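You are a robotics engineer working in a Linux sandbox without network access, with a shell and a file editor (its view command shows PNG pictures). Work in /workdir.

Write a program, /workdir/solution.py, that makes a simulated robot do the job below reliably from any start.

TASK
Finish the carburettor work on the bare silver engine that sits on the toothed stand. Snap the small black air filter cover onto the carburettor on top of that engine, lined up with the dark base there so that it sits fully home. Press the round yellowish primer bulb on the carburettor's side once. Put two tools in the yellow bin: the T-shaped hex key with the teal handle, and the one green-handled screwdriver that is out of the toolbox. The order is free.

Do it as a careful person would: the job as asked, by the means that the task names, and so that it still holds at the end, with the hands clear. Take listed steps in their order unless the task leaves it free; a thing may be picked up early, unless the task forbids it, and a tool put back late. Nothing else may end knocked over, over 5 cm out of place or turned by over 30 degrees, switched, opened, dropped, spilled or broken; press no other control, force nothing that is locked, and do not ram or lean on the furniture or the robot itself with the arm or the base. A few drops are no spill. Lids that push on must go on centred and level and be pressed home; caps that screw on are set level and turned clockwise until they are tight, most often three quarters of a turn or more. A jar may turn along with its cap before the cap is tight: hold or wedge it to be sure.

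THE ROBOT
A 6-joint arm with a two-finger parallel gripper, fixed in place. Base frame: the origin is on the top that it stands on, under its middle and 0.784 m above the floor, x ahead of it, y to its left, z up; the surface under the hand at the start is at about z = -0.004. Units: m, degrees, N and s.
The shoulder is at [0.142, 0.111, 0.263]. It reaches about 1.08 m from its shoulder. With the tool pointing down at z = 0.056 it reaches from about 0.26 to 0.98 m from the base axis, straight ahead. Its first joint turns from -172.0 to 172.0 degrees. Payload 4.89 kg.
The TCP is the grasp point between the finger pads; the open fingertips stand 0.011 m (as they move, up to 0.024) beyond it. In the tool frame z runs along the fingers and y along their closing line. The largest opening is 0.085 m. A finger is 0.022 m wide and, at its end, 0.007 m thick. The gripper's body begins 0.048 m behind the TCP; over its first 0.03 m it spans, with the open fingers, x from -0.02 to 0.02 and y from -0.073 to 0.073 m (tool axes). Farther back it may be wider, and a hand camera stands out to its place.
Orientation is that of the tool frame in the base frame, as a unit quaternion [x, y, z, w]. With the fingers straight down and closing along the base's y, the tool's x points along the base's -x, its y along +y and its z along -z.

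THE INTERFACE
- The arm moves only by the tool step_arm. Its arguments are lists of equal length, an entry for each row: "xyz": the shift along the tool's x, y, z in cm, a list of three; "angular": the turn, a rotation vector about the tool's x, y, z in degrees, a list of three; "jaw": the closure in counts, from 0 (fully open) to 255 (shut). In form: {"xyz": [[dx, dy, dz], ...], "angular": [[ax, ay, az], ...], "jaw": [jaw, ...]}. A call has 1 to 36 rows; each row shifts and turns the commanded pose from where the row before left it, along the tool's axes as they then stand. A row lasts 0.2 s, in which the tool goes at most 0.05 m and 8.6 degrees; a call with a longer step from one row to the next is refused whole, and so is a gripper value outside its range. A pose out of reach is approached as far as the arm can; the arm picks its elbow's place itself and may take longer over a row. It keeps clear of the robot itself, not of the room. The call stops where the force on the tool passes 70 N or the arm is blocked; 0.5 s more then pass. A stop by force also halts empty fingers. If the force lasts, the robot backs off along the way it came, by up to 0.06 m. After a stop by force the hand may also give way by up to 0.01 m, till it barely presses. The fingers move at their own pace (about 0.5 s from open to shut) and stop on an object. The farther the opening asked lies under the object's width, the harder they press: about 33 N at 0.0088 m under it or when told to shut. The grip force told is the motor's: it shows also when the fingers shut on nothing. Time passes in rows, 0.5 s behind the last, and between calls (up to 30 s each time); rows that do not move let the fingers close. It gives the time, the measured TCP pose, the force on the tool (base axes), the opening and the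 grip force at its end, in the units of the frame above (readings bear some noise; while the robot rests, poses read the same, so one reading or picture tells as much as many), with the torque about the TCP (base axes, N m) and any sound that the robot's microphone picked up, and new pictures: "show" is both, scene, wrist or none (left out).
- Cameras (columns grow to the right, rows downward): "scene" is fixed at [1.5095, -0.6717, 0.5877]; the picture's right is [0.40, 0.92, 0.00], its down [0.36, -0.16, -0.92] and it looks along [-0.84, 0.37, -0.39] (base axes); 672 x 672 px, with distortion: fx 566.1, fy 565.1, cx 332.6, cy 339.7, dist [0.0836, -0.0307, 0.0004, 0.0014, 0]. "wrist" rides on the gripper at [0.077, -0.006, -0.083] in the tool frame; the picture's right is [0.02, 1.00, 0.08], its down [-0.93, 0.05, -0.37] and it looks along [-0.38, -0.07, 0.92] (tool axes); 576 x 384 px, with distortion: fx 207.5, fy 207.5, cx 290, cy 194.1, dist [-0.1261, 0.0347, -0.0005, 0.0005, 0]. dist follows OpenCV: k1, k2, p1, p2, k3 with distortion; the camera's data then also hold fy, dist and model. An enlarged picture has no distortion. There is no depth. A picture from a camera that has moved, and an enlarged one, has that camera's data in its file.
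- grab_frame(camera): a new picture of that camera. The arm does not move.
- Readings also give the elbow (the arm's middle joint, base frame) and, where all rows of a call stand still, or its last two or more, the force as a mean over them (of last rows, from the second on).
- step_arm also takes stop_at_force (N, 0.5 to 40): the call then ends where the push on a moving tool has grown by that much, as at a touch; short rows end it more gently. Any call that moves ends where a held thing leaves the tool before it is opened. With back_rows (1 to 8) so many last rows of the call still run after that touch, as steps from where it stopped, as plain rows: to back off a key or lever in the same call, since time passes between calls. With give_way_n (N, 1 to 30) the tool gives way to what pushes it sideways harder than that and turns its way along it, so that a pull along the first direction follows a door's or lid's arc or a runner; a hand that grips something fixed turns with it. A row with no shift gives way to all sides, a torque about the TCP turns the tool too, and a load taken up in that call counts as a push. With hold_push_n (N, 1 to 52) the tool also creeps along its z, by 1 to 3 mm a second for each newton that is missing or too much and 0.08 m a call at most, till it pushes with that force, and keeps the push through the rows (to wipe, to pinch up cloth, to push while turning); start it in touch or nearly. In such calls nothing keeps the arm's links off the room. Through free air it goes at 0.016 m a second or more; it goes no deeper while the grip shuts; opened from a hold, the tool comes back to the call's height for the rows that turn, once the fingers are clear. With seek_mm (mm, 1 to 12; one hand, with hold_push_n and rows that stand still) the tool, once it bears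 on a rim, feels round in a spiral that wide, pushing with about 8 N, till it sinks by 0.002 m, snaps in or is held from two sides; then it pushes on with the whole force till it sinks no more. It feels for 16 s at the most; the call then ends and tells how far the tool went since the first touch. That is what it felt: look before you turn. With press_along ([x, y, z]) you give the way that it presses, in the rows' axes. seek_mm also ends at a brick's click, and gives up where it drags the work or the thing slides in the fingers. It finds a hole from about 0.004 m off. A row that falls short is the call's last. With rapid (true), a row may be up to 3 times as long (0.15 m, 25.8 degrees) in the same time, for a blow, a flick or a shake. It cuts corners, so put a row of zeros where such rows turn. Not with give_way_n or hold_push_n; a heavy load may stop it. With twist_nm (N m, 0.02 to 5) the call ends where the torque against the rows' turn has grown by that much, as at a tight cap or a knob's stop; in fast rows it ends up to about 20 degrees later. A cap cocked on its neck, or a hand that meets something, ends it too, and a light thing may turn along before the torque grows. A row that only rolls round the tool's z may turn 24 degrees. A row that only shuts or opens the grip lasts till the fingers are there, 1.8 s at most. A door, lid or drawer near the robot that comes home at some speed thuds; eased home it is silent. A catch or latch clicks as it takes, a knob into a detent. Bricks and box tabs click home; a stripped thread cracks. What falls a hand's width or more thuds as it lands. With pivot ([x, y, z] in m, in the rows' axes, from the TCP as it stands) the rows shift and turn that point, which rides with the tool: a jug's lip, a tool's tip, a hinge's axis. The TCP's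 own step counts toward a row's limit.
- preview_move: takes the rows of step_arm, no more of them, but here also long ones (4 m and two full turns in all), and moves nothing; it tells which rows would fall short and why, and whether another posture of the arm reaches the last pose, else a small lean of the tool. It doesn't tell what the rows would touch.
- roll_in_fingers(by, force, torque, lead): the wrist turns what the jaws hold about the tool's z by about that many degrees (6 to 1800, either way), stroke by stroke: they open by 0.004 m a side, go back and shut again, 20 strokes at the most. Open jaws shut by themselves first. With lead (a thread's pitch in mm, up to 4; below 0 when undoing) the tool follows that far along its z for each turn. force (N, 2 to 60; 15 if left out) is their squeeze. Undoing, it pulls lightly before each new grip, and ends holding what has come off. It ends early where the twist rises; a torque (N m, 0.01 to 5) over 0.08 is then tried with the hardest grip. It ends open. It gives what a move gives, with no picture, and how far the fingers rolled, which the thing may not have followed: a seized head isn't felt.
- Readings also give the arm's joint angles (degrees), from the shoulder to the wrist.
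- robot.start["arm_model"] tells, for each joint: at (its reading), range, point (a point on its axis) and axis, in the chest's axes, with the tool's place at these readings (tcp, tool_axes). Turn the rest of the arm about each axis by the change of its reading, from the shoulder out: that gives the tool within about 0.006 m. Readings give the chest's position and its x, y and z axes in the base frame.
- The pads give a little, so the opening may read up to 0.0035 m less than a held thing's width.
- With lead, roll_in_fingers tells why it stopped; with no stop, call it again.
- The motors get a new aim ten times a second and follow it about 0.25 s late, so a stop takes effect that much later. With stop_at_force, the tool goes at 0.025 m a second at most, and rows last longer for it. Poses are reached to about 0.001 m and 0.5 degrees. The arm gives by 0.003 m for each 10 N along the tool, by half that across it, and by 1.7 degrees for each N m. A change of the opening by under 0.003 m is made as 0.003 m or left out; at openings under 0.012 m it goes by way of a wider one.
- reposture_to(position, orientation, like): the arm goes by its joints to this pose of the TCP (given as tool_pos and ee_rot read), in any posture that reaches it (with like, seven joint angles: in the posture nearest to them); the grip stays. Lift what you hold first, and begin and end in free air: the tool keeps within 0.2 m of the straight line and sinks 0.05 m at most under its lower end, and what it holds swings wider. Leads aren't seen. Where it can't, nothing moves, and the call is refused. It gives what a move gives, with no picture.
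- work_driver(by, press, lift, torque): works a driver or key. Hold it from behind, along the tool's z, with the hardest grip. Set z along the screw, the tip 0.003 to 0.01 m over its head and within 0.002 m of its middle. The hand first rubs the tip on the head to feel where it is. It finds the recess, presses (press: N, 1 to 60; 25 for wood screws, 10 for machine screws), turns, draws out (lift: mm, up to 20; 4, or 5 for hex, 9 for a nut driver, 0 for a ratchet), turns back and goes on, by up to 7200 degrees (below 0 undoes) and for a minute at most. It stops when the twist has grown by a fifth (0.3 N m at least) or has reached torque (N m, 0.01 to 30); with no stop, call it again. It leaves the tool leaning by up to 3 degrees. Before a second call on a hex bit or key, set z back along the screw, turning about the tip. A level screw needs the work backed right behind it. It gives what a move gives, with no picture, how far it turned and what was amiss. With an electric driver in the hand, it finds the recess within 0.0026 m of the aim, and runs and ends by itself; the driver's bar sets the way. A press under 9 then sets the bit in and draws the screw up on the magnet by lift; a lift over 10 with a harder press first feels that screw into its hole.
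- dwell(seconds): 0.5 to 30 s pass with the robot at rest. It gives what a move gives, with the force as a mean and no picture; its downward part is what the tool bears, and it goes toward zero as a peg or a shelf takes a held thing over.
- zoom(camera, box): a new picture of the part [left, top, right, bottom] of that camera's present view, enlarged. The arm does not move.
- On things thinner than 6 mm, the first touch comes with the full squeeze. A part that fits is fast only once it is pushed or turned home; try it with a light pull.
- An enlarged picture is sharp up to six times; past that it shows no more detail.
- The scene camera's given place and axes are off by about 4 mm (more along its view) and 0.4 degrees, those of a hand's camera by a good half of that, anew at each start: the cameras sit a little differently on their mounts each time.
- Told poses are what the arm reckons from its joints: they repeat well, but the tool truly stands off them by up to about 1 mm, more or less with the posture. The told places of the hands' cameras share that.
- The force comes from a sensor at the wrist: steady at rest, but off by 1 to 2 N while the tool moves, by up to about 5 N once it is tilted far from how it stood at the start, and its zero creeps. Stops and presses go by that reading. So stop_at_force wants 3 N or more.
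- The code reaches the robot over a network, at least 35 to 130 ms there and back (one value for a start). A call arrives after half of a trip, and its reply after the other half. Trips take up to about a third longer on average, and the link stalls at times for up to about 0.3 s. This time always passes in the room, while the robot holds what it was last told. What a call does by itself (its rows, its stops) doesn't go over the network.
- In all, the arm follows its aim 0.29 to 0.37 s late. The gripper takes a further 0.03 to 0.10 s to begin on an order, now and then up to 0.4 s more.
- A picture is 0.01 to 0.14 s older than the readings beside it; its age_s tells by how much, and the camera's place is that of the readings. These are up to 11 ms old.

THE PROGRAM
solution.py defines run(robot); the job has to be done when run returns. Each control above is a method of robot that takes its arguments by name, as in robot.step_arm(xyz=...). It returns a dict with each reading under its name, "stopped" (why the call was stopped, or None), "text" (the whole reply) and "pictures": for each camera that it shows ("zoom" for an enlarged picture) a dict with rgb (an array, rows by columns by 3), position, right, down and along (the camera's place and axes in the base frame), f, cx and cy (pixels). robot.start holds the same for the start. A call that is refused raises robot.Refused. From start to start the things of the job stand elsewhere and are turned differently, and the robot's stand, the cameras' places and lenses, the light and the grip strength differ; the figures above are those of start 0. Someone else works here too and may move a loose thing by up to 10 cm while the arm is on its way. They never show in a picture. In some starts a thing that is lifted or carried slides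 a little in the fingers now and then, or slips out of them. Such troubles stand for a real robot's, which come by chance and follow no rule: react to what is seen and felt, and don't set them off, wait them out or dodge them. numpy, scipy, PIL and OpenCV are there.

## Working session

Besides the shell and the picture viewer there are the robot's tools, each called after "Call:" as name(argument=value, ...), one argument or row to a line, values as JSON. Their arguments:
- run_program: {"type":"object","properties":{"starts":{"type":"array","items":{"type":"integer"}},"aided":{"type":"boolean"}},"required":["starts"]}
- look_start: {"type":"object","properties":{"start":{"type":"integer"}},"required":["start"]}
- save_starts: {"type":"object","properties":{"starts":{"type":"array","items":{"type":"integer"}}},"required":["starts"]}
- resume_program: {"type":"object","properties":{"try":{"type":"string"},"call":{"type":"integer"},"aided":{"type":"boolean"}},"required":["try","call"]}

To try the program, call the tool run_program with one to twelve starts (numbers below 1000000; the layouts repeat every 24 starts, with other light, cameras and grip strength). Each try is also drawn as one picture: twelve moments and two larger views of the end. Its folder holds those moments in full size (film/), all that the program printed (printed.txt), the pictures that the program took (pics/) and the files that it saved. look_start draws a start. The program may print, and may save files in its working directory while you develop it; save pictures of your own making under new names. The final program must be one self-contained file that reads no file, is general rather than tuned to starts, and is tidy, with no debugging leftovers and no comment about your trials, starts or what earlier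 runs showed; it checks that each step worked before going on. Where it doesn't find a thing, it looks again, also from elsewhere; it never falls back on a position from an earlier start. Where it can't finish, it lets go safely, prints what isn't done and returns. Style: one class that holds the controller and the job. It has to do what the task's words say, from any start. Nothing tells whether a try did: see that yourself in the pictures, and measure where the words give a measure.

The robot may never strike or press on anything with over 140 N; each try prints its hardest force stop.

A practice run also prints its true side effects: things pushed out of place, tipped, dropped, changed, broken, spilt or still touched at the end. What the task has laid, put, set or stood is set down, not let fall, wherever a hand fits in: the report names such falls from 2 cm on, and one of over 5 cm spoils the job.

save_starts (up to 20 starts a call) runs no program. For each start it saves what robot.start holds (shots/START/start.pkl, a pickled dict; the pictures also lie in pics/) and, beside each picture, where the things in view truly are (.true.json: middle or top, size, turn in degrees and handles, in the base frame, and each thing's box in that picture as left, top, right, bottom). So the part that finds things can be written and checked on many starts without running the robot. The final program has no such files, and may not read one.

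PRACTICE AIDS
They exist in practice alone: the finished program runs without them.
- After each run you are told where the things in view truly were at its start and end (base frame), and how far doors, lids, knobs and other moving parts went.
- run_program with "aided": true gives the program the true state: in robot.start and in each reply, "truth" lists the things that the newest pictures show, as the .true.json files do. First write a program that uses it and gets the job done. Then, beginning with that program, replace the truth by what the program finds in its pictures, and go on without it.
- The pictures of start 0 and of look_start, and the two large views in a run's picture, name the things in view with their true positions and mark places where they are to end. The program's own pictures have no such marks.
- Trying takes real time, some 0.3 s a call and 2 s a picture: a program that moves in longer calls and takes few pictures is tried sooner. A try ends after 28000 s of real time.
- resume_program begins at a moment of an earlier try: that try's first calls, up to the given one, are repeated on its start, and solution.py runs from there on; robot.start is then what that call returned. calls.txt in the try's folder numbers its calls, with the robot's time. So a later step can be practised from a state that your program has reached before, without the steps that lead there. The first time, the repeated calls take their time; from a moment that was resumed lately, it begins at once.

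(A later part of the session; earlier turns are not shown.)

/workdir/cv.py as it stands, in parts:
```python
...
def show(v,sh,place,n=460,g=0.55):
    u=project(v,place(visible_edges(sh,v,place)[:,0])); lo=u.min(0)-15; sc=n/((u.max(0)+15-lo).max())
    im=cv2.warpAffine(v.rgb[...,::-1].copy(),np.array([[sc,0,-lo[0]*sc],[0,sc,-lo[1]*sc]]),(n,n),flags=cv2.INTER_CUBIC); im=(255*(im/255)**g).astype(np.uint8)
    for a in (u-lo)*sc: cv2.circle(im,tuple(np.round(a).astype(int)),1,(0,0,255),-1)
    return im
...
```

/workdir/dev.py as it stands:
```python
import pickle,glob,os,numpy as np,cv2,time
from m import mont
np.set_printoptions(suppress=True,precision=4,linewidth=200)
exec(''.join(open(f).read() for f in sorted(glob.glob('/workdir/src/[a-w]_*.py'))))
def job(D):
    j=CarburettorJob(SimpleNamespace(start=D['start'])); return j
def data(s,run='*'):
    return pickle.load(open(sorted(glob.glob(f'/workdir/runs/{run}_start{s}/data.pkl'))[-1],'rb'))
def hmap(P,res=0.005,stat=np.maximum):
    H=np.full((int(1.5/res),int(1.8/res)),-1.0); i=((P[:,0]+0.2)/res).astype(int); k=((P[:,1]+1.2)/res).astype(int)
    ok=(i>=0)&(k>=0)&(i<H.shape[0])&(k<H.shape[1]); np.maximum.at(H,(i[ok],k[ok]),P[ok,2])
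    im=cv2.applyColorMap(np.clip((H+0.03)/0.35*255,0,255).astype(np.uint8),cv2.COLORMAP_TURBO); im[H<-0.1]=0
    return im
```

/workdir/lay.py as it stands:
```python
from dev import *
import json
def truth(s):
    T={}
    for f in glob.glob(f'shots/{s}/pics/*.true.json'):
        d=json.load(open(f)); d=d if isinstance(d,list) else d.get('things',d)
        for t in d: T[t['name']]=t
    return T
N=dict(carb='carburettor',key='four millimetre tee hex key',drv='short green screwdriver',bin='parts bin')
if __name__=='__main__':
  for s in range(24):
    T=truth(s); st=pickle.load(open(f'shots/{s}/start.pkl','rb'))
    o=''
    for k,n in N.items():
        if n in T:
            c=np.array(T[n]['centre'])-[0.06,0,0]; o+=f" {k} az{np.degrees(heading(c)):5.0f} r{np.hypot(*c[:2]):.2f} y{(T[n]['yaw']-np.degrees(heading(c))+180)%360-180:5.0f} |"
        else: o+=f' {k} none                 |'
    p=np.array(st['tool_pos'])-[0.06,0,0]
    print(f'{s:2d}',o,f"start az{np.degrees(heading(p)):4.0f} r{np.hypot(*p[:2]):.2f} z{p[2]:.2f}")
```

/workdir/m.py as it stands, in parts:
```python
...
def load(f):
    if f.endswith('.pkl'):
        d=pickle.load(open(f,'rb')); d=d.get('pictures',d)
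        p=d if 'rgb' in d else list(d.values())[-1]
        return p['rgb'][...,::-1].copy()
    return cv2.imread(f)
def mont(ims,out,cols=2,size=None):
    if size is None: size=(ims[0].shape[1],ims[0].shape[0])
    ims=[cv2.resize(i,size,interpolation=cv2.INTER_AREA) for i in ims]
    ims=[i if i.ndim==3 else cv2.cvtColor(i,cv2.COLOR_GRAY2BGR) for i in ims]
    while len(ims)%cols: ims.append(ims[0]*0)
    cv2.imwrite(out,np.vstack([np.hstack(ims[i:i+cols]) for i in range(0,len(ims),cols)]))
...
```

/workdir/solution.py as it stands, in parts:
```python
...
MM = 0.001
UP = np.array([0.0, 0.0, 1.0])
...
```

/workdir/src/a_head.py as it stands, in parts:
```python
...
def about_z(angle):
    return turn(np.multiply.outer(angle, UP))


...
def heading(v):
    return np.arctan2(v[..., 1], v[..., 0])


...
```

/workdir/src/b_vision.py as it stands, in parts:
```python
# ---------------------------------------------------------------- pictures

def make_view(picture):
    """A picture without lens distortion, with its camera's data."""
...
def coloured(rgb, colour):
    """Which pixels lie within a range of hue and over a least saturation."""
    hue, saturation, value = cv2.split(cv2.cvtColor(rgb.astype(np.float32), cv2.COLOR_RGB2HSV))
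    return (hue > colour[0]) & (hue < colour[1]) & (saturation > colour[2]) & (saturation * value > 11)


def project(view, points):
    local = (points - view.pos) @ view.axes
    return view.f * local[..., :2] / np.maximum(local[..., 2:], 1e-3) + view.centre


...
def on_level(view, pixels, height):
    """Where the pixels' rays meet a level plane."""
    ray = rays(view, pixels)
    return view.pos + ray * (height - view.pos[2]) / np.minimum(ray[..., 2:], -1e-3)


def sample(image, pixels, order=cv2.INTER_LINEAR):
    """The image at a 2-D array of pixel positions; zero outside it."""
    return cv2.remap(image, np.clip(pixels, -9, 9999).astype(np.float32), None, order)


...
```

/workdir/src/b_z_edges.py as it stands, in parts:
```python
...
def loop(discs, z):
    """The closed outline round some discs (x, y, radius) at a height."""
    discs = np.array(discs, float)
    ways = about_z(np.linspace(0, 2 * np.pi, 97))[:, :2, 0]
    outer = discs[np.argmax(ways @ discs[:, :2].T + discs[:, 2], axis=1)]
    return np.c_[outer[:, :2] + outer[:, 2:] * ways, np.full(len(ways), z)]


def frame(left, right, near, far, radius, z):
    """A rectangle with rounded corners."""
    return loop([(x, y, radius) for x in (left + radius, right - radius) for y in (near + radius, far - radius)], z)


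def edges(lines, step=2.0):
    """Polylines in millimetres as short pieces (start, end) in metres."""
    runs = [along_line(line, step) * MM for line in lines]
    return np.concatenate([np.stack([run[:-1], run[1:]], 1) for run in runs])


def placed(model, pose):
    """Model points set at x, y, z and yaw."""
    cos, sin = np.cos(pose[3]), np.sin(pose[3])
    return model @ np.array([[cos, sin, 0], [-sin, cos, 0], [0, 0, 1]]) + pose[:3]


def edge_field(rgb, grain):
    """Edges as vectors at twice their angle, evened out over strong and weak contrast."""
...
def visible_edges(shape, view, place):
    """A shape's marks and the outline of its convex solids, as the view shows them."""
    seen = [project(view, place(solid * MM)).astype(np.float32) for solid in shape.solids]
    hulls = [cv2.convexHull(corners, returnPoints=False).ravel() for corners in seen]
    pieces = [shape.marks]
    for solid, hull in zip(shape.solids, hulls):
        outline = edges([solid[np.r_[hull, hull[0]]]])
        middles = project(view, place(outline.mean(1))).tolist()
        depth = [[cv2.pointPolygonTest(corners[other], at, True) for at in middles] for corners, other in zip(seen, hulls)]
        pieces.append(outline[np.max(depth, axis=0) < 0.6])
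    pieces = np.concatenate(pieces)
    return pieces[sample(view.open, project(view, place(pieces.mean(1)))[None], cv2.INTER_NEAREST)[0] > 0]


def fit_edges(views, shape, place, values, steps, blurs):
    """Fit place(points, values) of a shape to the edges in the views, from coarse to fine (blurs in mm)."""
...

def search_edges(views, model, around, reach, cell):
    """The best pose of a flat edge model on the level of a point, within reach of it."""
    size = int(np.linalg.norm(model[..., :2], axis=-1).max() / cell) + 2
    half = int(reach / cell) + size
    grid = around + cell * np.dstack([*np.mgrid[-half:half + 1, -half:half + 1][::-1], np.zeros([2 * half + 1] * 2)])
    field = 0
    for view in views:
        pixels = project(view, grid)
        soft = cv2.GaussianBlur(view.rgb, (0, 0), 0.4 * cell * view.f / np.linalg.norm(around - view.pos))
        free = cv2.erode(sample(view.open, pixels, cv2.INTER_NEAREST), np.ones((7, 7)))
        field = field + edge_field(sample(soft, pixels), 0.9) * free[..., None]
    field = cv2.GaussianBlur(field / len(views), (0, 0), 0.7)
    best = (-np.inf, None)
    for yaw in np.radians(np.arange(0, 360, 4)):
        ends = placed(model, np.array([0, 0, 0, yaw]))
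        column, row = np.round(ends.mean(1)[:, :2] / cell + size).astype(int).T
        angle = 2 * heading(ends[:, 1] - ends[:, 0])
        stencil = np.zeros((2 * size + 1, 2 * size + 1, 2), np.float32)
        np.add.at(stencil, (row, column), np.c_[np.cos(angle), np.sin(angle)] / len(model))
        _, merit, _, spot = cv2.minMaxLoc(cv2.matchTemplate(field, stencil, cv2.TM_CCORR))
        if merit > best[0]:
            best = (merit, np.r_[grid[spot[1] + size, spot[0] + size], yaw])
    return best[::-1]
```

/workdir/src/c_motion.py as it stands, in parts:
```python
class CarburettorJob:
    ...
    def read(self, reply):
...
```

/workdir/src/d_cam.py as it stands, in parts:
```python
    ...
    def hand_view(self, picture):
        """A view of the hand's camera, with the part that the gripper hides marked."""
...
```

View /workdir/v/a.png

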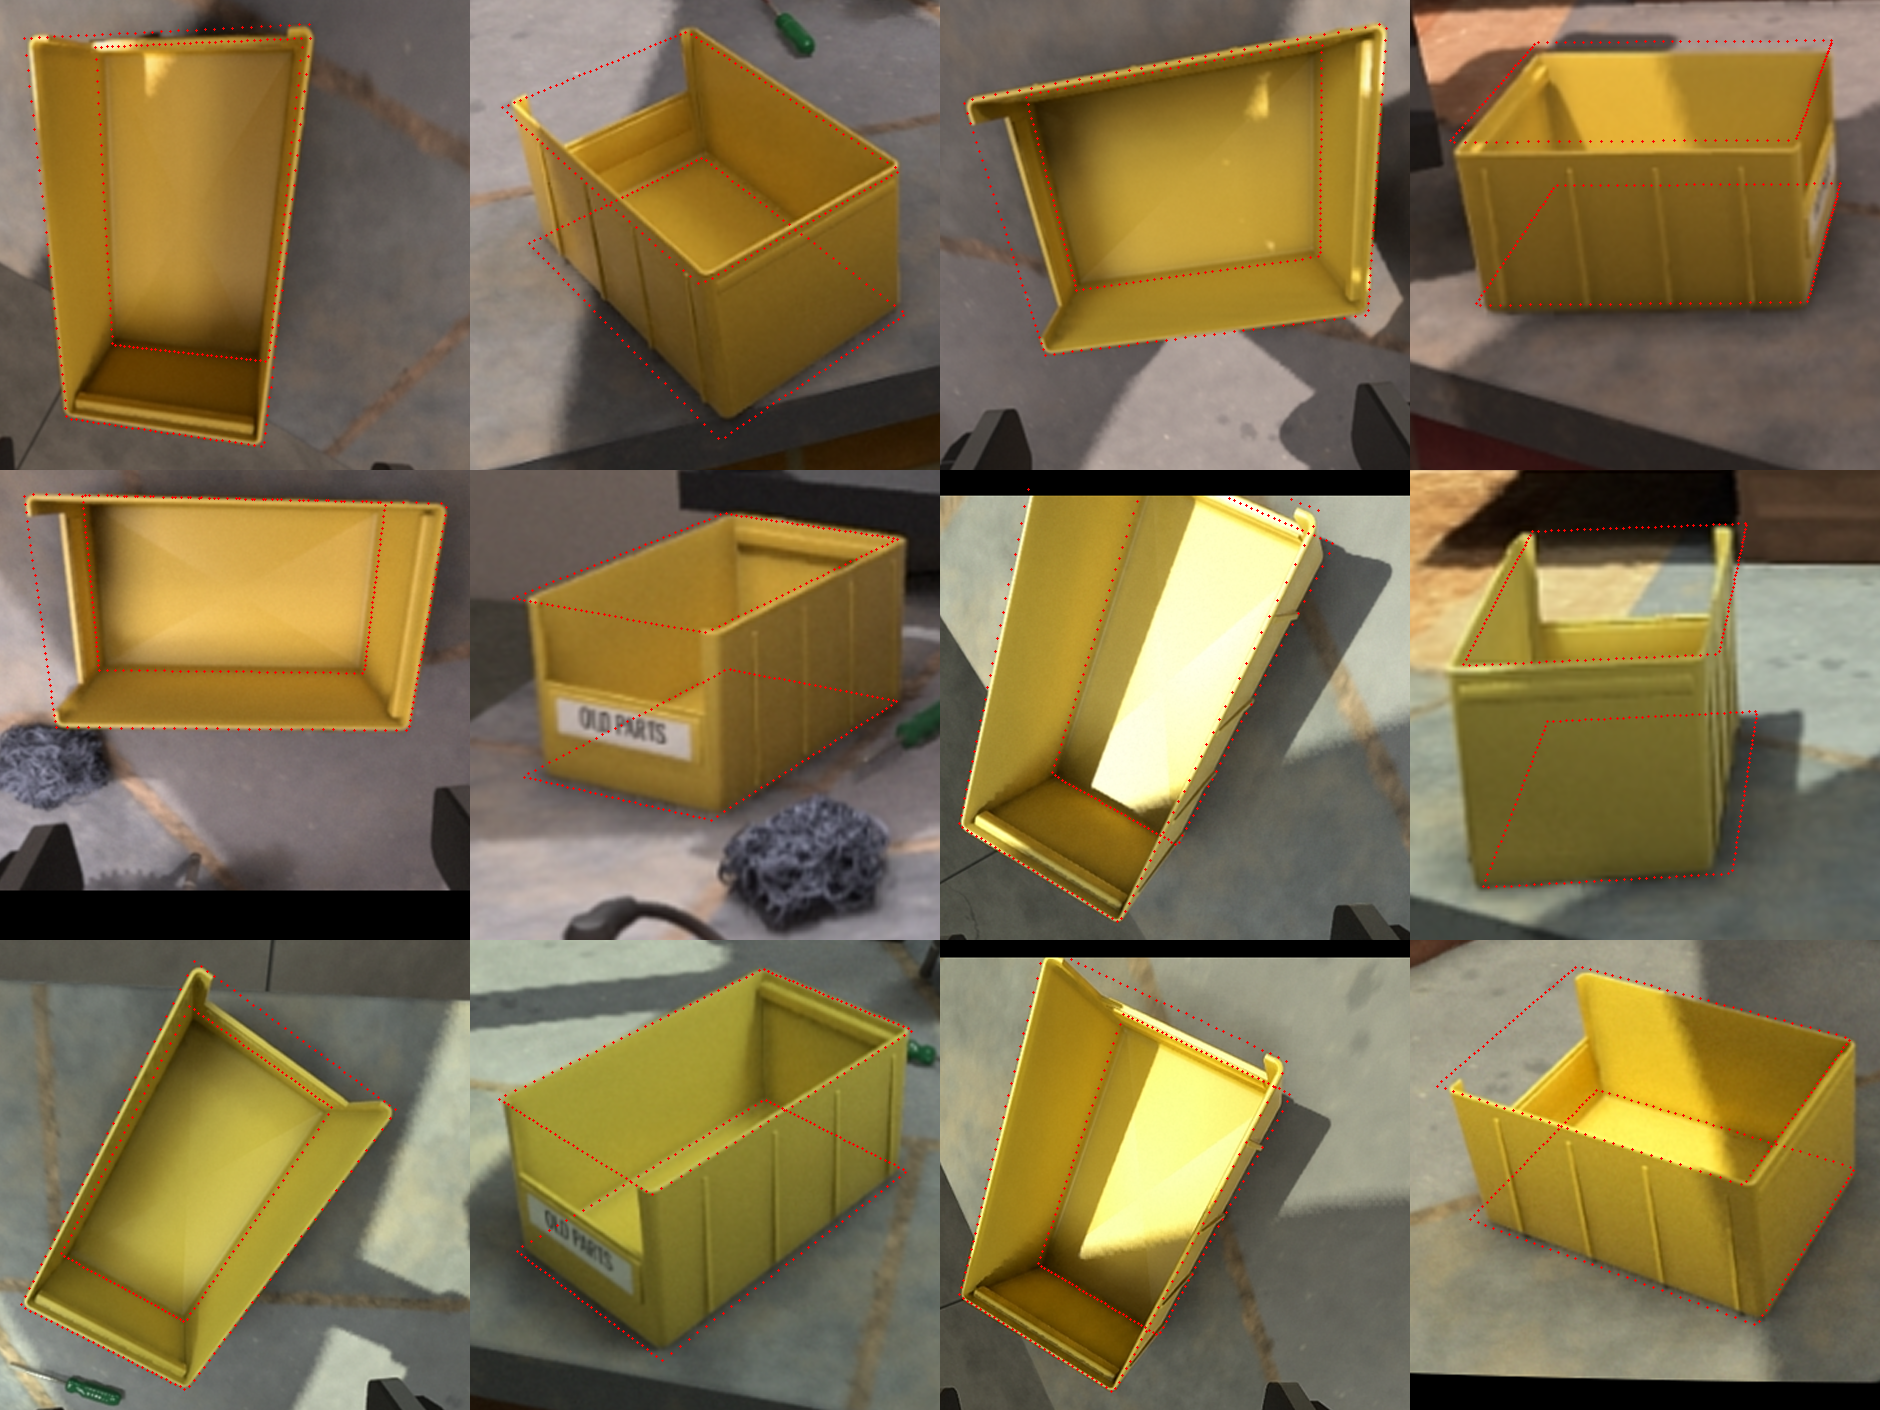

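```bash
cd /workdir && python - <<'E'
s=open('src/b_z_edges.py').read()
a=s.index('def search_edges')
s=s[:a]+'''def search_edges(views, pieces, around, reach, cell):
    """Poses of a flat edge model on the level of a point and within reach of it, the best first."""
    size = int(np.linalg.norm(pieces[..., :2], axis=-1).max() / cell) + 2
    half = int(reach / cell) + size
    grid = around + cell * np.dstack([*np.mgrid[-half:half + 1, -half:half + 1][::-1], np.zeros([2 * half + 1] * 2)])
    field, weight = 0, 0.01
    for view in views:
        pixels = project(view, grid + pieces[..., 2].mean() * UP)
        soft = cv2.GaussianBlur(view.rgb, (0, 0), 0.4 * cell * view.f / np.linalg.norm(around - view.pos))
        free = cv2.erode(sample(view.open, pixels, cv2.INTER_NEAREST), np.ones((7, 7)))[..., None]
        field, weight = field + edge_field(sample(soft, pixels), 0.9) * free, weight + free
    field = cv2.GaussianBlur(field / weight ** 0.75, (0, 0), 0.7).astype(np.float32)
    merit = yaws = np.full([2 * (half - size) + 1] * 2, -1.0)
    for yaw in np.radians(np.arange(0, 360, 3 if size > 30 else 6)):
        ends = placed(pieces, np.array([0, 0, 0, yaw]))
        column, row = np.round(ends.mean(1)[:, :2] / cell + size).astype(int).T
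        angle = 2 * heading(ends[:, 1] - ends[:, 0])
        stencil = np.zeros((2 * size + 1, 2 * size + 1, 2), np.float32)
        np.add.at(stencil, (row, column), np.c_[np.cos(angle), np.sin(angle)] / len(pieces))
        match = cv2.matchTemplate(field, stencil, cv2.TM_CCORR)
        merit, yaws = np.maximum(merit, match), np.where(match > merit, yaw, yaws)
    peaks = np.argwhere((merit == ndimage.maximum_filter(merit, size)) & (merit > 0.1))
    peaks = sorted(map(tuple, peaks), key=lambda peak: -merit[peak])
    DEBUG[:] = [merit[p] for p in peaks[:6]]
    return [np.r_[grid[row + size, column + size], yaws[row, column]] for row, column in peaks[:6]]
DEBUG=[]

def patches(view, kind, table):
    """Patches of a thing's colour and about its size, as (misfit, pose on the bench)."""
    mask = (coloured(view.rgb, kind.colour) * view.open).astype(np.uint8)
    _, labels, stats, _ = cv2.connectedComponentsWithStats(cv2.morphologyEx(mask, cv2.MORPH_CLOSE, np.ones((3, 3))))
    for label in np.flatnonzero(stats[1:, cv2.CC_STAT_AREA] >= 20) + 1:
        points = on_level(view, np.argwhere(labels == label)[:, ::-1], table + kind.patch[2])[:, :2]
        spread, axes = np.linalg.eigh(np.cov(points.T))
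        misfit = np.hypot(*(np.log(np.sqrt(12 * abs(spread[::-1]) + 1e-9) / kind.patch[:2]) * [1.5, 1]))
        if misfit < 0.9:
            yield misfit, np.r_[points.mean(0), table, heading(axes[:, 0])]


# ---------------------------------------------------------------- the things (own frames, mm)

def mirrored(discs):
    return [(side * x, y, radius) for x, y, radius in discs for side in (1, -1)]


def profile(half, z):
    """Both sides of an outline that is mirrored about the x axis."""
    return [[(x, side * y, z) for x, y in half] for side in (1, -1)]


def block(xs, ys, zs):
    return np.array(list(product(xs, ys, zs)), float)


BASE = SimpleNamespace(name="carburettor base", solids=[], marks=edges([
    loop([(-18, -27, 11), (18, -27, 11), (18, 27, 11), (9.3, 18.6, 19), (-11.2, -0.2, 17.6)], 1),
    loop([(4.6, 4.9, 4.5)], 0.4), loop([(21.6, 28.9, 4.5)], 0.4), loop([(13, 17, 5.6)], -1.5), loop([(13, 17, 7.9)], -2),
    frame(-6.3, 4.6, -33.6, -27.6, 0.5, -1), frame(11.8, 21.5, -29.6, -24.6, 0.5, -1)]))

COVER_PLAN = np.array(mirrored([(28.5, 37.6, 3), (26, 4, 3), (17, -38.2, 3)]))
COVER = SimpleNamespace(
    name="air filter cover", marks=edges([loop([(0, -18.1, 5.3)], 27.5)]),
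    solids=[np.vstack([loop(COVER_PLAN, 0), loop(COVER_PLAN, 11.2), loop(COVER_PLAN - [0, 0, 2], 13.2)])[::3],
            np.vstack([frame(-18, 18, -41.2, 38.8, 3, 13.4), frame(-18, 18, -23, 38.8, 3, 24.3),
                       frame(-16, 16, -23, 36.8, 1, 26.3)])[::3]],
    plan=edges([loop(COVER_PLAN, 10), loop([(0, -18.5, 7)], 25), [(-17, -15, 22), (-17, 36, 22)], [(17, -15, 22), (17, 36, 22)]]))

KEY = SimpleNamespace(name="hex key", colour=(152, 208, 0.2), patch=(0.072, 0.028, 0.009), solids=[], marks=edges(profile(
    [(-76, 0), (-76, 32), (-71, 40), (-60, 39), (-57, 33), (-53, 11), (-49, 5.5), (-42, 4.5), (-42, 2.2), (75, 2.2), (75, 0)], 8)))
DRIVER = SimpleNamespace(name="screwdriver", colour=(105, 162, 0.27), patch=(0.058, 0.016, 0.009), solids=[], marks=edges(profile(
    [(-67, 0), (-66, 5), (-59, 9), (-22, 9), (-16, 6.5), (-11, 8.5), (-5, 8.5), (-1, 5), (-1, 2.4), (66, 2.4), (66, 0)], 8)))

BIN = SimpleNamespace(name="yellow bin", colour=(35, 66, 0.42), patch=(0.25, 0.17, 0.085), marks=np.zeros((0, 2, 3)), solids=[
    np.vstack([block((-70, 70), (-115, 115), [0]), block((-73, 73), (-118, 118), [70])]),
    block([-75], (-120, 120), (70, 125)), block([75], (-120, 120), (70, 125)), block((-75, 75), [120], (70, 125))])


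'''
open('src/b_z_edges.py','w').write(s)
E
cat > t.py <<'E'
from lay import *
MT=pickle.load(open('mounts.pkl','rb'))
def err(x,b): return f"{((x-b)[:2]*1000).round(1)} {(np.degrees(x[3]-b[3])+180)%360-180:.1f}"
def tp(c): return np.r_[c['centre'][:2],c['foot_top_z'][0],np.radians(c['yaw'])]
for s in MT:
    D=data(s); j=job(D); j.mount=MT[s]; T=D['truth']; tab=T['parts bin']['foot_top_z'][0]
    flat=lambda p,x:placed(p,np.insert(x,2,tab))
    o=f'{s}'
    for n,K,name in (('key',KEY,N['key']),('driver',DRIVER,N['drv']),('cover',COVER,'air filter cover')):
        if n not in D: continue
        v=j.hand_view(D[n][0]); b=tp(D[n][0]['truth'][name]); t=time.time()
        x=search_edges([v],getattr(K,'plan',K.marks),b[:3]+[.02,.02,0],0.08,0.0014)[0]; d=np.round(DEBUG[:2],2)
        x,m=fit_edges([v],K,flat,x[[0,1,3]],[1,1,20],[1.2,0.6]); o+=f' | {err(np.insert(x,2,tab),b)} {d} {m:.2f}'
    V=[j.hand_view(p[0]) for p in D['survey']]; t=time.time()
    if 'air filter cover' in T:
        b=tp(T['air filter cover']); R=search_edges(V,COVER.plan,np.r_[T['carburettor']['centre'][:2],tab],0.4,0.0025)
        o+=f" | rank {[i for i,r in enumerate(R) if np.linalg.norm((r-b)[:2])<0.02]} {np.round(DEBUG[:3],2)} {time.time()-t:.1f}s"
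    print(o)
E
python t.py
```

```text
0 | [-0.7  0.9] -0.4 [0.97 0.4 ] 1.17 | [-0.4  0.6] -0.4 [1.07 0.55] 1.30 | [-0.1 -0.1] -0.1 [0.74 0.32] 1.18 | rank [0] [0.94 0.69 0.67] 0.6s
1 | [-0.6  2.4] 0.1 [1.   0.56] 1.18 | [0.  0.8] 0.2 [1.1 0.6] 1.18 | [0.6 1.1] 0.4 [0.76 0.42] 1.32 | rank [0] [0.96 0.7  0.65] 0.6s
2 | [1.8 0.5] 0.4 [0.95 0.43] 1.24 | [ 0.5 -0.5] 0.0 [1.11 0.58] 1.19 | [ 0.  -0.4] 0.3 [0.78 0.37] 1.30 | rank [0] [1.   0.64 0.59] 0.6s
3 | [ 0.5 -0.5] 0.1 [1.08 0.42] 1.16 | [ 0.9 -0.3] 0.4 [1.07 0.7 ] 1.16 | [-0.5 -0.7] 0.5 [0.92 0.37] 1.62 | rank [0] [0.91 0.64 0.6 ] 0.6s
5 | [1.5 0.6] 0.7 [0.96 0.43] 1.18 | [0.8 0.1] 0.0 [1.2  0.64] 1.23 | [-0.3 -0. ] -0.1 [0.96 0.36] 1.65 | rank [0] [1.07 0.64 0.53] 0.6s
8 | [-0.2 -0.1] 1.9 [1.05 0.51] 0.92 | [0.8 0.9] -0.5 [1.12 0.67] 1.20 | [0.5 1.8] -0.6 [0.96 0.35] 1.58 | rank [0] [1.01 0.63 0.61] 0.6s
10 | [ 0.7 -0.6] 0.7 [1.01 0.41] 1.14 | [0.7 0.5] -0.5 [1.18 0.95] 1.24 | [-0.6  0.4] 0.3 [0.97 0.38] 1.55 | rank [0] [0.9  0.73 0.7 ] 0.6s
13 | [-0.4 -0.3] -1.5 [1.01 0.66] 0.80 | [-0.3 -0.7] 1.4 [1.1  0.69] 1.17 | [ 1.6 -0.7] 0.2 [0.98 0.37] 1.63 | rank [0] [0.8  0.66 0.6 ] 0.6s
16 | [-3.4 -0.4] -0.6 [1.02] 1.12 | [-2.  -0.2] -3.0 [1.1  0.61] 1.03 | [-0.5  1. ] -0.2 [0.83 0.35] 1.33 | rank [0] [0.83 0.76 0.68] 0.6s
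18 | [-1.5  1.3] -0.6 [1.07] 0.98 | [-0.4  1.7] -2.9 [1.13 0.64] 1.16 | [-0.6 -0.2] 0.3 [1.   0.36] 1.60 | rank [0] [0.95 0.67 0.61] 0.6s
20 | [-2.3 -1.8] 0.2 [1.05 0.43] 1.05 | [-0.8  0.9] 0.4 [1.1  0.61] 1.27 | [-0.5  0.2] 0.3 [0.96 0.39] 1.64 | rank [0] [0.91 0.69 0.57] 0.6s
21 | [-0.7  1.5] 0.1 [1.07 0.44] 1.22 | [0.7 1.3] -0.5 [1.05 0.62] 1.24 | [-0.1  1. ] -0.3 [0.78 0.3 ] 1.32 | rank [0] [0.99 0.71 0.6 ] 0.6s
22 | [0.2 1.4] -0.1 [1.04 0.36] 1.26 | [-1.1 -0.2] -2.8 [1.13] 1.16 | [0.7 0.5] 0.9 [0.84 0.38] 1.43 | rank [0] [1.04 0.67 0.57] 0.6s
23 | [-2.  2.] -0.0 [1.04 0.63] 1.20 | [ 0.5 -1. ] -0.3 [1.03 0.67] 1.26 | rank [] [0.58 0.53 0.53] 0.6s
```

```bash
cd /workdir && cat >> src/b_z_edges.py <<'E'
def fit_bin(views, guess, size=None):
    """The bin's pose and size from its yellow outline in the views, and how well that fits."""
    masks = [SimpleNamespace(**{**vars(view), "rgb": np.dstack([np.uint8(
        coloured(view.rgb, BIN.colour) | coloured(view.rgb, (45, 75, 0.12)) & (view.rgb[..., 1] > 235)) * 20] * 2)}) for view in views]
    known = size is not None
    stretch = np.log(size / BIN.size) if known else np.zeros(3)

    def place(points, v):
        return placed(points * np.exp(v[3:] if len(v) > 3 else stretch), np.r_[v[:2], guess[2], v[2]])

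    fits = [fit_edges(masks[:1], BIN, place, np.r_[guess[:2], guess[3] + flip], [1, 1, 10], [14, 7, 3.5]) for flip in (0, np.pi)]
    fits = [fit_edges(masks, BIN, place, v if known else np.r_[v, stretch], [1, 1, 10, 10, 8, 12][:3 if known else 6], [4, 2, 1.2])
            for v, _ in fits]
    DEBUG[:]=[f[1] for f in fits]
    v, merit = max(fits, key=lambda fit: fit[1])
    return np.r_[v[:2], guess[2], v[2]], size if known else np.exp(v[3:]) * BIN.size, merit


E
python - <<'E'
s=open('src/b_z_edges.py').read()
s=s.replace('patch=(0.25, 0.17, 0.085), marks','patch=(0.25, 0.17, 0.085), size=np.array([0.15, 0.24, 0.125]), step=6, marks')
s=s.replace("outline = edges([solid[np.r_[hull, hull[0]]]])","outline = edges([solid[np.r_[hull, hull[0]]]], shape.step)")
s=s.replace('name="air filter cover", ','name="air filter cover", step=2, ')
open('src/b_z_edges.py','w').write(s)
E
cat > t.py <<'E'
from lay import *
MT=pickle.load(open('mounts.pkl','rb'))
def err(x,b): return f"{((x-b)[:3]@about_z(b[3])*1000).round(1)[:2]} {(np.degrees(x[3]-b[3])+180)%360-180:.1f}"
def tp(c): return np.r_[c['centre'][:2],c['foot_top_z'][0],np.radians(c['yaw'])]
for s in MT:
    D=data(s); j=job(D); j.mount=MT[s]; T=D['truth']; tab=T['parts bin']['foot_top_z'][0]
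    V=[j.hand_view(p) for p in D['bin'][1:]]; b=tp(T['parts bin']); t=time.time()
    mf,g=min(patches(V[0],BIN,tab),key=lambda p:p[0])
    x,sz,m=fit_bin(V,g)
    o=f"{s} {mf:.2f} {err(g,b)} -> {err(x,b)} {((sz-T['parts bin']['size'])*1000).round(1)} {np.round(DEBUG,2)} {time.time()-t:.1f}s"
    V=[make_view(D['start']['pictures']['scene'])]+[j.hand_view(p[0]) for p in D['survey']]
    for i,v in enumerate(V):
        for mf,g in patches(v,BIN,tab):
            d=np.linalg.norm((g-b)[:2])
            if np.hypot(*g[:2])<1.3: o+=f' {i}:{mf:.1f}/{d*100:.0f}'
    print(o)
E
python t.py
```

```text
0 0.15 [  1.9 -12.3] -2.8 -> [-1.2 -2.2] -1.5 [ 4.2  4.  -0. ] [0.68 0.68] 0.8s 0:0.4/5 1:0.7/10 2:0.0/5 3:0.5/2 4:0.3/3 4:0.3/122 5:0.2/1 6:0.3/1
1 0.11 [-2.4 13.3] 2.3 -> [ 3.1 -6.4] -178.6 [ -7.  -23.1  11.5] [0.64 0.67] 0.7s 0:0.4/3 1:0.6/5 2:0.5/3 3:0.5/1 4:0.2/4 5:0.2/1 6:0.2/2
2 0.14 [19.7 -2. ] -179.4 -> [0.6 8.6] 0.4 [ 3.7 18.1 -3.7] [0.6  0.61] 0.7s 0:0.6/51 0:0.9/14 1:0.4/4 2:0.2/4 4:0.2/4 5:0.2/3 6:0.6/9 6:0.7/80
3 0.12 [-4.6 12.1] 179.4 -> [1.9 1.5] -179.9 [  19.7   45.6 -104.2] [0.55 0.54] 0.7s 0:0.6/6 1:0.1/2 2:0.2/3
5 0.07 [-0.3 16.9] -1.2 -> [-0.   7.1] -179.9 [ 2.6 15.  -5.2] [0.64 0.7 ] 0.7s 0:0.7/6 1:0.1/1 2:0.2/2
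8 0.13 [-0.1 -1.8] 179.2 -> [10.5 19.5] -1.0 [ 43.4  54.5 -70.3] [0.41 0.54] 0.8s 0:0.5/1 1:0.1/2 2:0.2/2 3:0.6/96 4:0.6/97
10 0.07 [-0.8  9.2] -179.1 -> [ 6.5 11.3] -0.2 [17.9  2.5 33.7] [0.72 0.84] 0.7s 1:0.2/2 2:0.2/2 3:0.1/2
13 0.13 [ 0.1 18.6] -3.3 -> [8.2 9.9] -179.7 [-10.3   5.7  20.3] [0.58 0.6 ] 0.8s 0:0.2/89 0:0.6/7 1:0.1/1 2:0.1/2 3:0.1/1
16 0.09 [  2.7 -12. ] 1.1 -> [-1.2 12.1] 0.2 [ 35.4  39.7 -51. ] [0.58 0.55] 0.8s 0:0.2/4 1:0.1/3 2:0.1/4 3:0.4/1 4:0.4/120 5:0.1/2 6:0.1/1
18 0.14 [ 5.2 22.3] 170.7 -> [-16.2  12.6] -0.0 [-22.5 -20.9  74.8] [0.54 0.6 ] 0.9s 0:0.3/9 1:0.1/3 2:0.1/3 3:0.5/5
20 0.09 [-1.8 -8.9] -0.1 -> [ 2.6 -2.1] -0.2 [ 7.4  1.  -0.7] [0.53 0.49] 0.8s 0:0.8/47 0:0.5/3 1:0.1/0 2:0.3/1 6:0.8/6
21 0.14 [17.5 10.2] 5.6 -> [-4.6 -3.2] -0.2 [-6.5 -8.2  9.7] [0.66 0.64] 0.7s 0:0.3/4 2:0.4/2 3:0.2/6 4:0.8/12 5:0.3/1 6:0.3/1
22 0.10 [22.4 26.8] 4.9 -> [-1.8 -0.5] 179.8 [ -1.3 -13.7   0.8] [0.69 0.74] 0.7s 3:0.5/2 4:0.3/1 5:0.2/7
23 0.08 [-15.9  24.8] 174.3 -> [2.7 1.9] -0.1 [-2.1 -7.4  6.6] [0.88 0.88] 0.7s 0:0.9/8 2:0.3/6 4:0.3/4 5:0.3/2 6:0.4/2
```

```bash
cd /workdir && python - <<'E'
s=open('src/b_z_edges.py').read()
s=s[:s.index('def fit_bin')]+'''def yellow_depth(view, guess):
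    """For each pixel, how far (m) it lies inside the outline of the yellow patch at the guess."""
    mask = np.uint8(coloured(view.rgb, BIN.colour) | coloured(view.rgb, (45, 75, 0.12)) & (view.rgb[..., 1] > 235))
    outlines = cv2.findContours(cv2.morphologyEx(mask, cv2.MORPH_OPEN, np.ones((2, 2)), anchor=(0, 0)) | mask, cv2.RETR_EXTERNAL, cv2.CHAIN_APPROX_SIMPLE)[0]
    mask = cv2.drawContours(0 * mask, [line for line in outlines if cv2.contourArea(line) > 300], -1, 1, cv2.FILLED)
    inside, outside = (cv2.distanceTransform(part, cv2.DIST_L2, 5) for part in (mask, 1 - mask))
    return cv2.GaussianBlur(inside - outside + 0.5 - mask, (0, 0), 0.8) * float(np.linalg.norm(guess[:3] + 0.1 * UP - view.pos) / view.f)


def fit_bin(views, guess, size, give):
    """The bin's pose and size (free to differ by a share) from its outline, and the share of it that fits."""
    depths = [yellow_depth(view, guess) for view in views]

    def place(points, v):
        return placed(points * np.exp(v[3:]) * size / BIN.size, np.r_[v[:2], guess[2], v[2]])

    def misses(v, outlines):
        off = [ndimage.map_coordinates(depth, project(view, place(outline, v)).T[::-1], order=1, mode="nearest")
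               for view, depth, outline in zip(views, depths, outlines)]
        return np.hstack([*off, np.tile(v[3:] / give * 0.6 * MM, 8)])

    fits = []
    for flip in (0, np.pi):
        v = np.r_[guess[:2], guess[3] + flip, 0, 0, 0]
        for tolerance in (10, 4, 2, 1):
            outlines = [visible_edges(BIN, view, lambda points: place(points, v)).mean(1) for view in views]
            fit = least_squares(misses, v, args=(outlines,), loss="cauchy", f_scale=tolerance * MM,
                                x_scale=[1, 1, 10, 10, 10, 10], max_nfev=15)
            v = fit.x
        fits.append((np.exp(-(fit.fun / 0.002) ** 2).mean(), v))
    DEBUG[:]=[f[0] for f in fits]
    merit, v = max(fits, key=lambda fit: fit[0])
    return np.r_[v[:2], guess[2], v[2]], np.exp(v[3:]) * size, merit


'''
s=s.replace("cv2.morphologyEx(mask, cv2.MORPH_OPEN, np.ones((2, 2)), anchor=(0, 0)) | mask","mask")
open('src/b_z_edges.py','w').write(s)
E
cat > t.py <<'E'
from lay import *
from cv import show
MT=pickle.load(open('mounts.pkl','rb'))
def err(x,b): return f"{((x-b)[:3]@about_z(b[3])*1000).round(1)[:2]} {(np.degrees(x[3]-b[3])+180)%360-180:.1f}"
def tp(c): return np.r_[c['centre'][:2],c['foot_top_z'][0],np.radians(c['yaw'])]
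ims=[]
for s in MT:
    D=data(s); j=job(D); j.mount=MT[s]; T=D['truth']; tab=T['parts bin']['foot_top_z'][0]
    V=[j.hand_view(p) for p in D['bin'][1:]]; b=tp(T['parts bin']); t=time.time()
    mf,g=min(patches(V[0],BIN,tab),key=lambda p:p[0])
    x,sz,m=fit_bin(V,g,BIN.size,0.05)
    o=f"{s} {err(x,b)} {((sz-T['parts bin']['size'])*1000).round(1)} {np.round(DEBUG,2)} {time.time()-t:.1f}s"
    ims.append(show(V[0],BIN,lambda p:placed(p*sz/BIN.size,x),380,1))
    print(o)
mont(ims,'v/a.png',5)
E
python t.py
```

```text
0 [21.4 36.6] 178.7 [ 47.8  81.7 -66.4] [0.39 0.39] 0.1s
1 [-27.4   8.4] -178.9 [  65.2   53.6 -104.6] [0.31 0.32] 0.1s
2 [24.2  7.8] -0.1 [  54.9   56.9 -107. ] [0.41 0.44] 0.1s
3 [27.1 -0.9] 179.8 [  71.3   57.8 -120.4] [0.51 0.48] 0.2s
5 [-22.    1.7] -180.0 [ 43.8  44.4 -84. ] [0.36 0.37] 0.1s
8 [12.8 38.5] -1.0 [  58.5  102.8 -134.2] [0.31 0.44] 0.2s
10 [26.   7.6] -0.2 [  58.1   53.1 -117.5] [0.57 0.59] 0.1s
13 [-22.6   6. ] 179.9 [ 49.7  44.5 -93.5] [0.33 0.34] 0.1s
16 [-3.  29.3] 0.1 [  46.5   86.1 -108.2] [0.4  0.34] 0.1s
18 [ 1.5 -1.5] 179.4 [ 36.2  29.4 -51.7] [0.34 0.34] 0.1s
20 [-8.3 24.7] 179.3 [ 38.   64.3 -66.7] [0.31 0.33] 0.1s
21 [34.7 39. ] 179.6 [ 69.7  80.  -82.3] [0.32 0.35] 0.1s
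22 [50.1 38.7] -179.9 [ 35.2 114.4 -81.7] [0.3  0.36] 0.1s
23 [-26.2 -19.9] 0.0 [ 56.6  37.9 -80.2] [0.4  0.42] 0.1s
```

```bash
cd /workdir && python - <<'E'
s=open('src/b_z_edges.py').read()
a=s.index("    np.vstack([block((-70, 70)"); b=s.index("def yellow_depth")
s=s[:a]+'''    wall * (1 - 0.04 * FLAT * (1 - wall[:, 2:] / 125)) for wall in (
        block((-75, 75), (-120, 120), (0, 70)), block((-75, 75), (110, 120), (0, 125)),
        block((-75, -66), (-120, 120), (0, 125)), block((66, 75), (-120, 120), (0, 125)))])


'''+s[b:]
open('src/b_z_edges.py','w').write(s)
E
python t.py
```

```text
0 [-0.9 -2.4] -1.0 [-0.3 -1.3  3.5] [0.74 0.68] 0.1s
1 [-1.2  1. ] 0.7 [ 1.   0.  -3.1] [0.79 0.57] 0.1s
2 [-0.8 -2.5] 0.1 [-6.4 -8.1  8.4] [0.54 0.71] 0.1s
3 [-1.6 -0.8] -0.2 [-0.1  0.1  2.1] [0.57 0.71] 0.1s
5 [ 0.3 -0.8] 0.2 [ 1.2  1.1 -3.4] [0.87 0.68] 0.1s
8 [0.7 0.6] -0.4 [ 3.9  5.5 -4.5] [0.62 0.79] 0.1s
10 [-1.9  1.8] -0.4 [ 0.3 -1.2  0.4] [0.63 0.81] 0.1s
13 [1.4 0.8] -0.4 [ 1.8  1.1 -5.3] [0.77 0.63] 0.1s
16 [ 1.2 -1.9] 0.1 [ 2.5  3.  -2. ] [0.81 0.59] 0.1s
18 [-2.  -0.7] -0.1 [ 1.8  3.8 -3.7] [0.61 0.71] 0.1s
20 [-1.2 -0.9] -0.1 [ 2.8  4.5 -5.2] [0.87 0.59] 0.1s
21 [-3.8 -1.7] 0.6 [ -8.3 -10.3   9.4] [0.78 0.67] 0.1s
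22 [-42.5   1.9] 0.0 [-89.9  -5.9   2.5] [0.77 0.41] 0.1s
23 [2.3 2.5] -0.1 [-4.7 -6.3  7.9] [0.66 0.67] 0.1s
```

View /workdir/v/a.png

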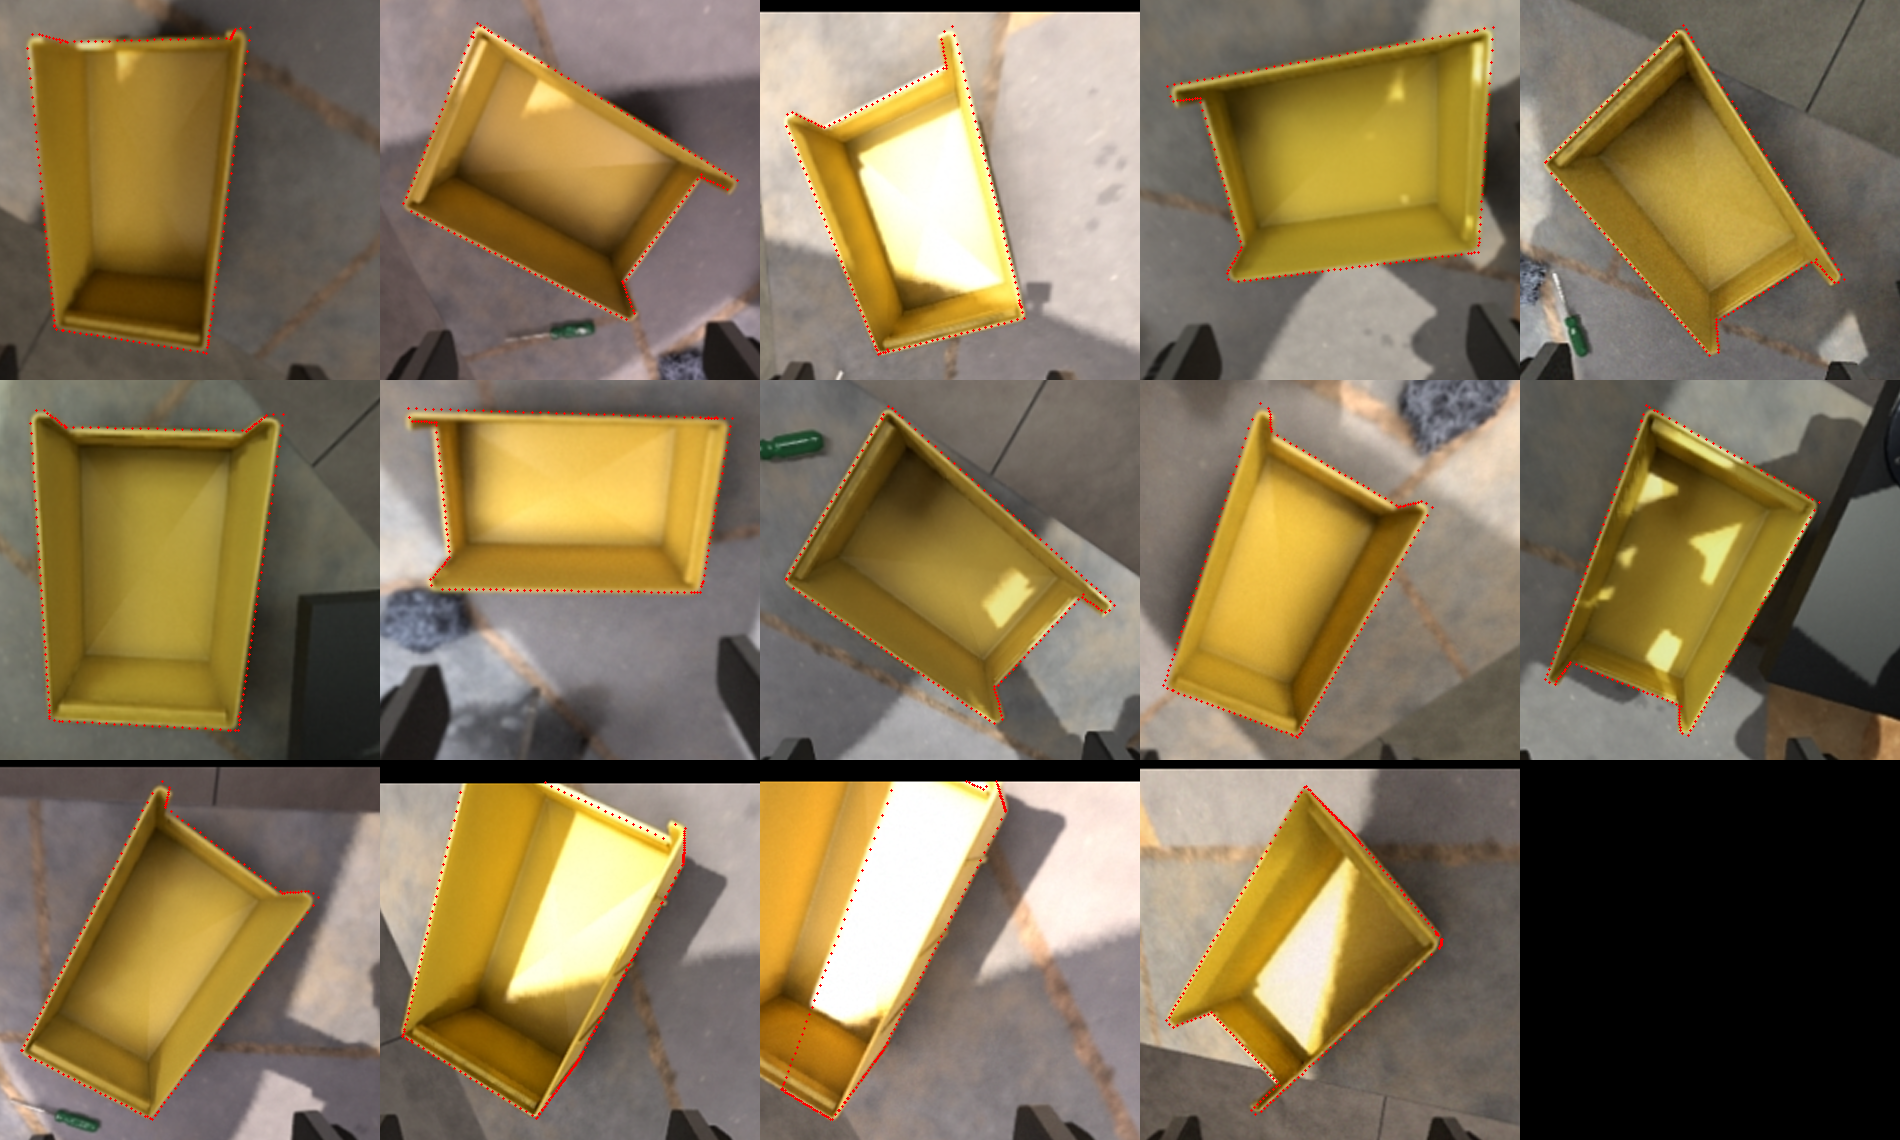

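```bash
cd /workdir && python - <<'E'
s=open('src/b_z_edges.py').read()
a=s.index("def yellow_depth"); b=s.index("def fit_bin")
s=s[:a]+'''def yellow_depth(view, guess):
    """For each pixel, how far (m) it lies inside the outline of a yellow patch; glare within one counts as yellow."""
    mask = np.uint8(coloured(view.rgb, BIN.colour))
    outlines = [line for line in cv2.findContours(mask, cv2.RETR_EXTERNAL, cv2.CHAIN_APPROX_SIMPLE)[0] if cv2.contourArea(line) > 300]
    mask, hull = (cv2.drawContours(0 * mask, lines, -1, 1, cv2.FILLED) for lines in (outlines, list(map(cv2.convexHull, outlines))))
    glare = coloured(view.rgb, (40, 75, 0.12)) & (view.rgb[..., 1] > 200) | (view.rgb[..., 1] > 245) & (hull > 0)
    mask = np.uint8(ndimage.binary_fill_holes(mask | glare & cv2.dilate(hull, np.ones((7, 7)))))
    inside, outside = (cv2.distanceTransform(part, cv2.DIST_L2, 5) for part in (mask, 1 - mask))
    pixel = float(np.linalg.norm(guess[:3] + 0.1 * UP - view.pos) / view.f)
    return cv2.GaussianBlur(inside - outside + 0.5 - mask, (0, 0), 0.8) * pixel


'''+s[b:]
s=s.replace('x_scale=[1, 1, 10, 10, 10, 10], max_nfev=15)','x_scale=[1, 1, 10, 10, 10, 10], bounds=(-limit, limit), max_nfev=20)').replace("    fits = []\n    for flip","    fits = []\n    limit = np.repeat([np.inf, 3 * give], 3)\n    for flip")
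open('src/b_z_edges.py','w').write(s)
E
python t.py
```

```text
0 [-0.9 -2.4] -1.0 [-0.3 -1.4  3.6] [0.74 0.64] 0.2s
1 [-1.2  1. ] 0.7 [ 1.1  0.1 -3.3] [0.8  0.58] 0.2s
2 [ 0.1 -2.6] 0.2 [-3.3 -3.4  4.5] [0.53 0.63] 0.1s
3 [-1.6 -0.7] -0.2 [-0.1  0.2  2.1] [0.56 0.74] 0.2s
5 [ 0.4 -0.6] 0.2 [ 1.   1.1 -2.8] [0.87 0.68] 0.2s
8 [0.7 0.6] -0.4 [ 3.9  5.5 -4.4] [0.62 0.79] 0.2s
10 [-1.   0.8] -0.2 [ 2.   3.3 -3. ] [0.58 0.8 ] 0.1s
13 [1.4 0.9] -0.4 [ 1.6  0.8 -5. ] [0.8  0.63] 0.1s
16 [ 1.2 -1.8] 0.1 [ 2.5  3.1 -2.1] [0.81 0.59] 0.2s
18 [-1.8 -0.6] -0.2 [ 1.6  3.4 -2.8] [0.6  0.72] 0.1s
20 [-1.2 -1. ] -0.1 [ 2.6  4.2 -4.9] [0.87 0.59] 0.1s
21 [-3.1 -1.6] 0.6 [ -6.9 -10.2   9.2] [0.79 0.68] 0.2s
22 [-1.   1.8] -0.1 [-3.9 -7.   3. ] [0.89 0.75] 0.2s
23 [1.3 0.4] -0.2 [-2.8 -2.9  5.1] [0.59 0.66] 0.2s
```

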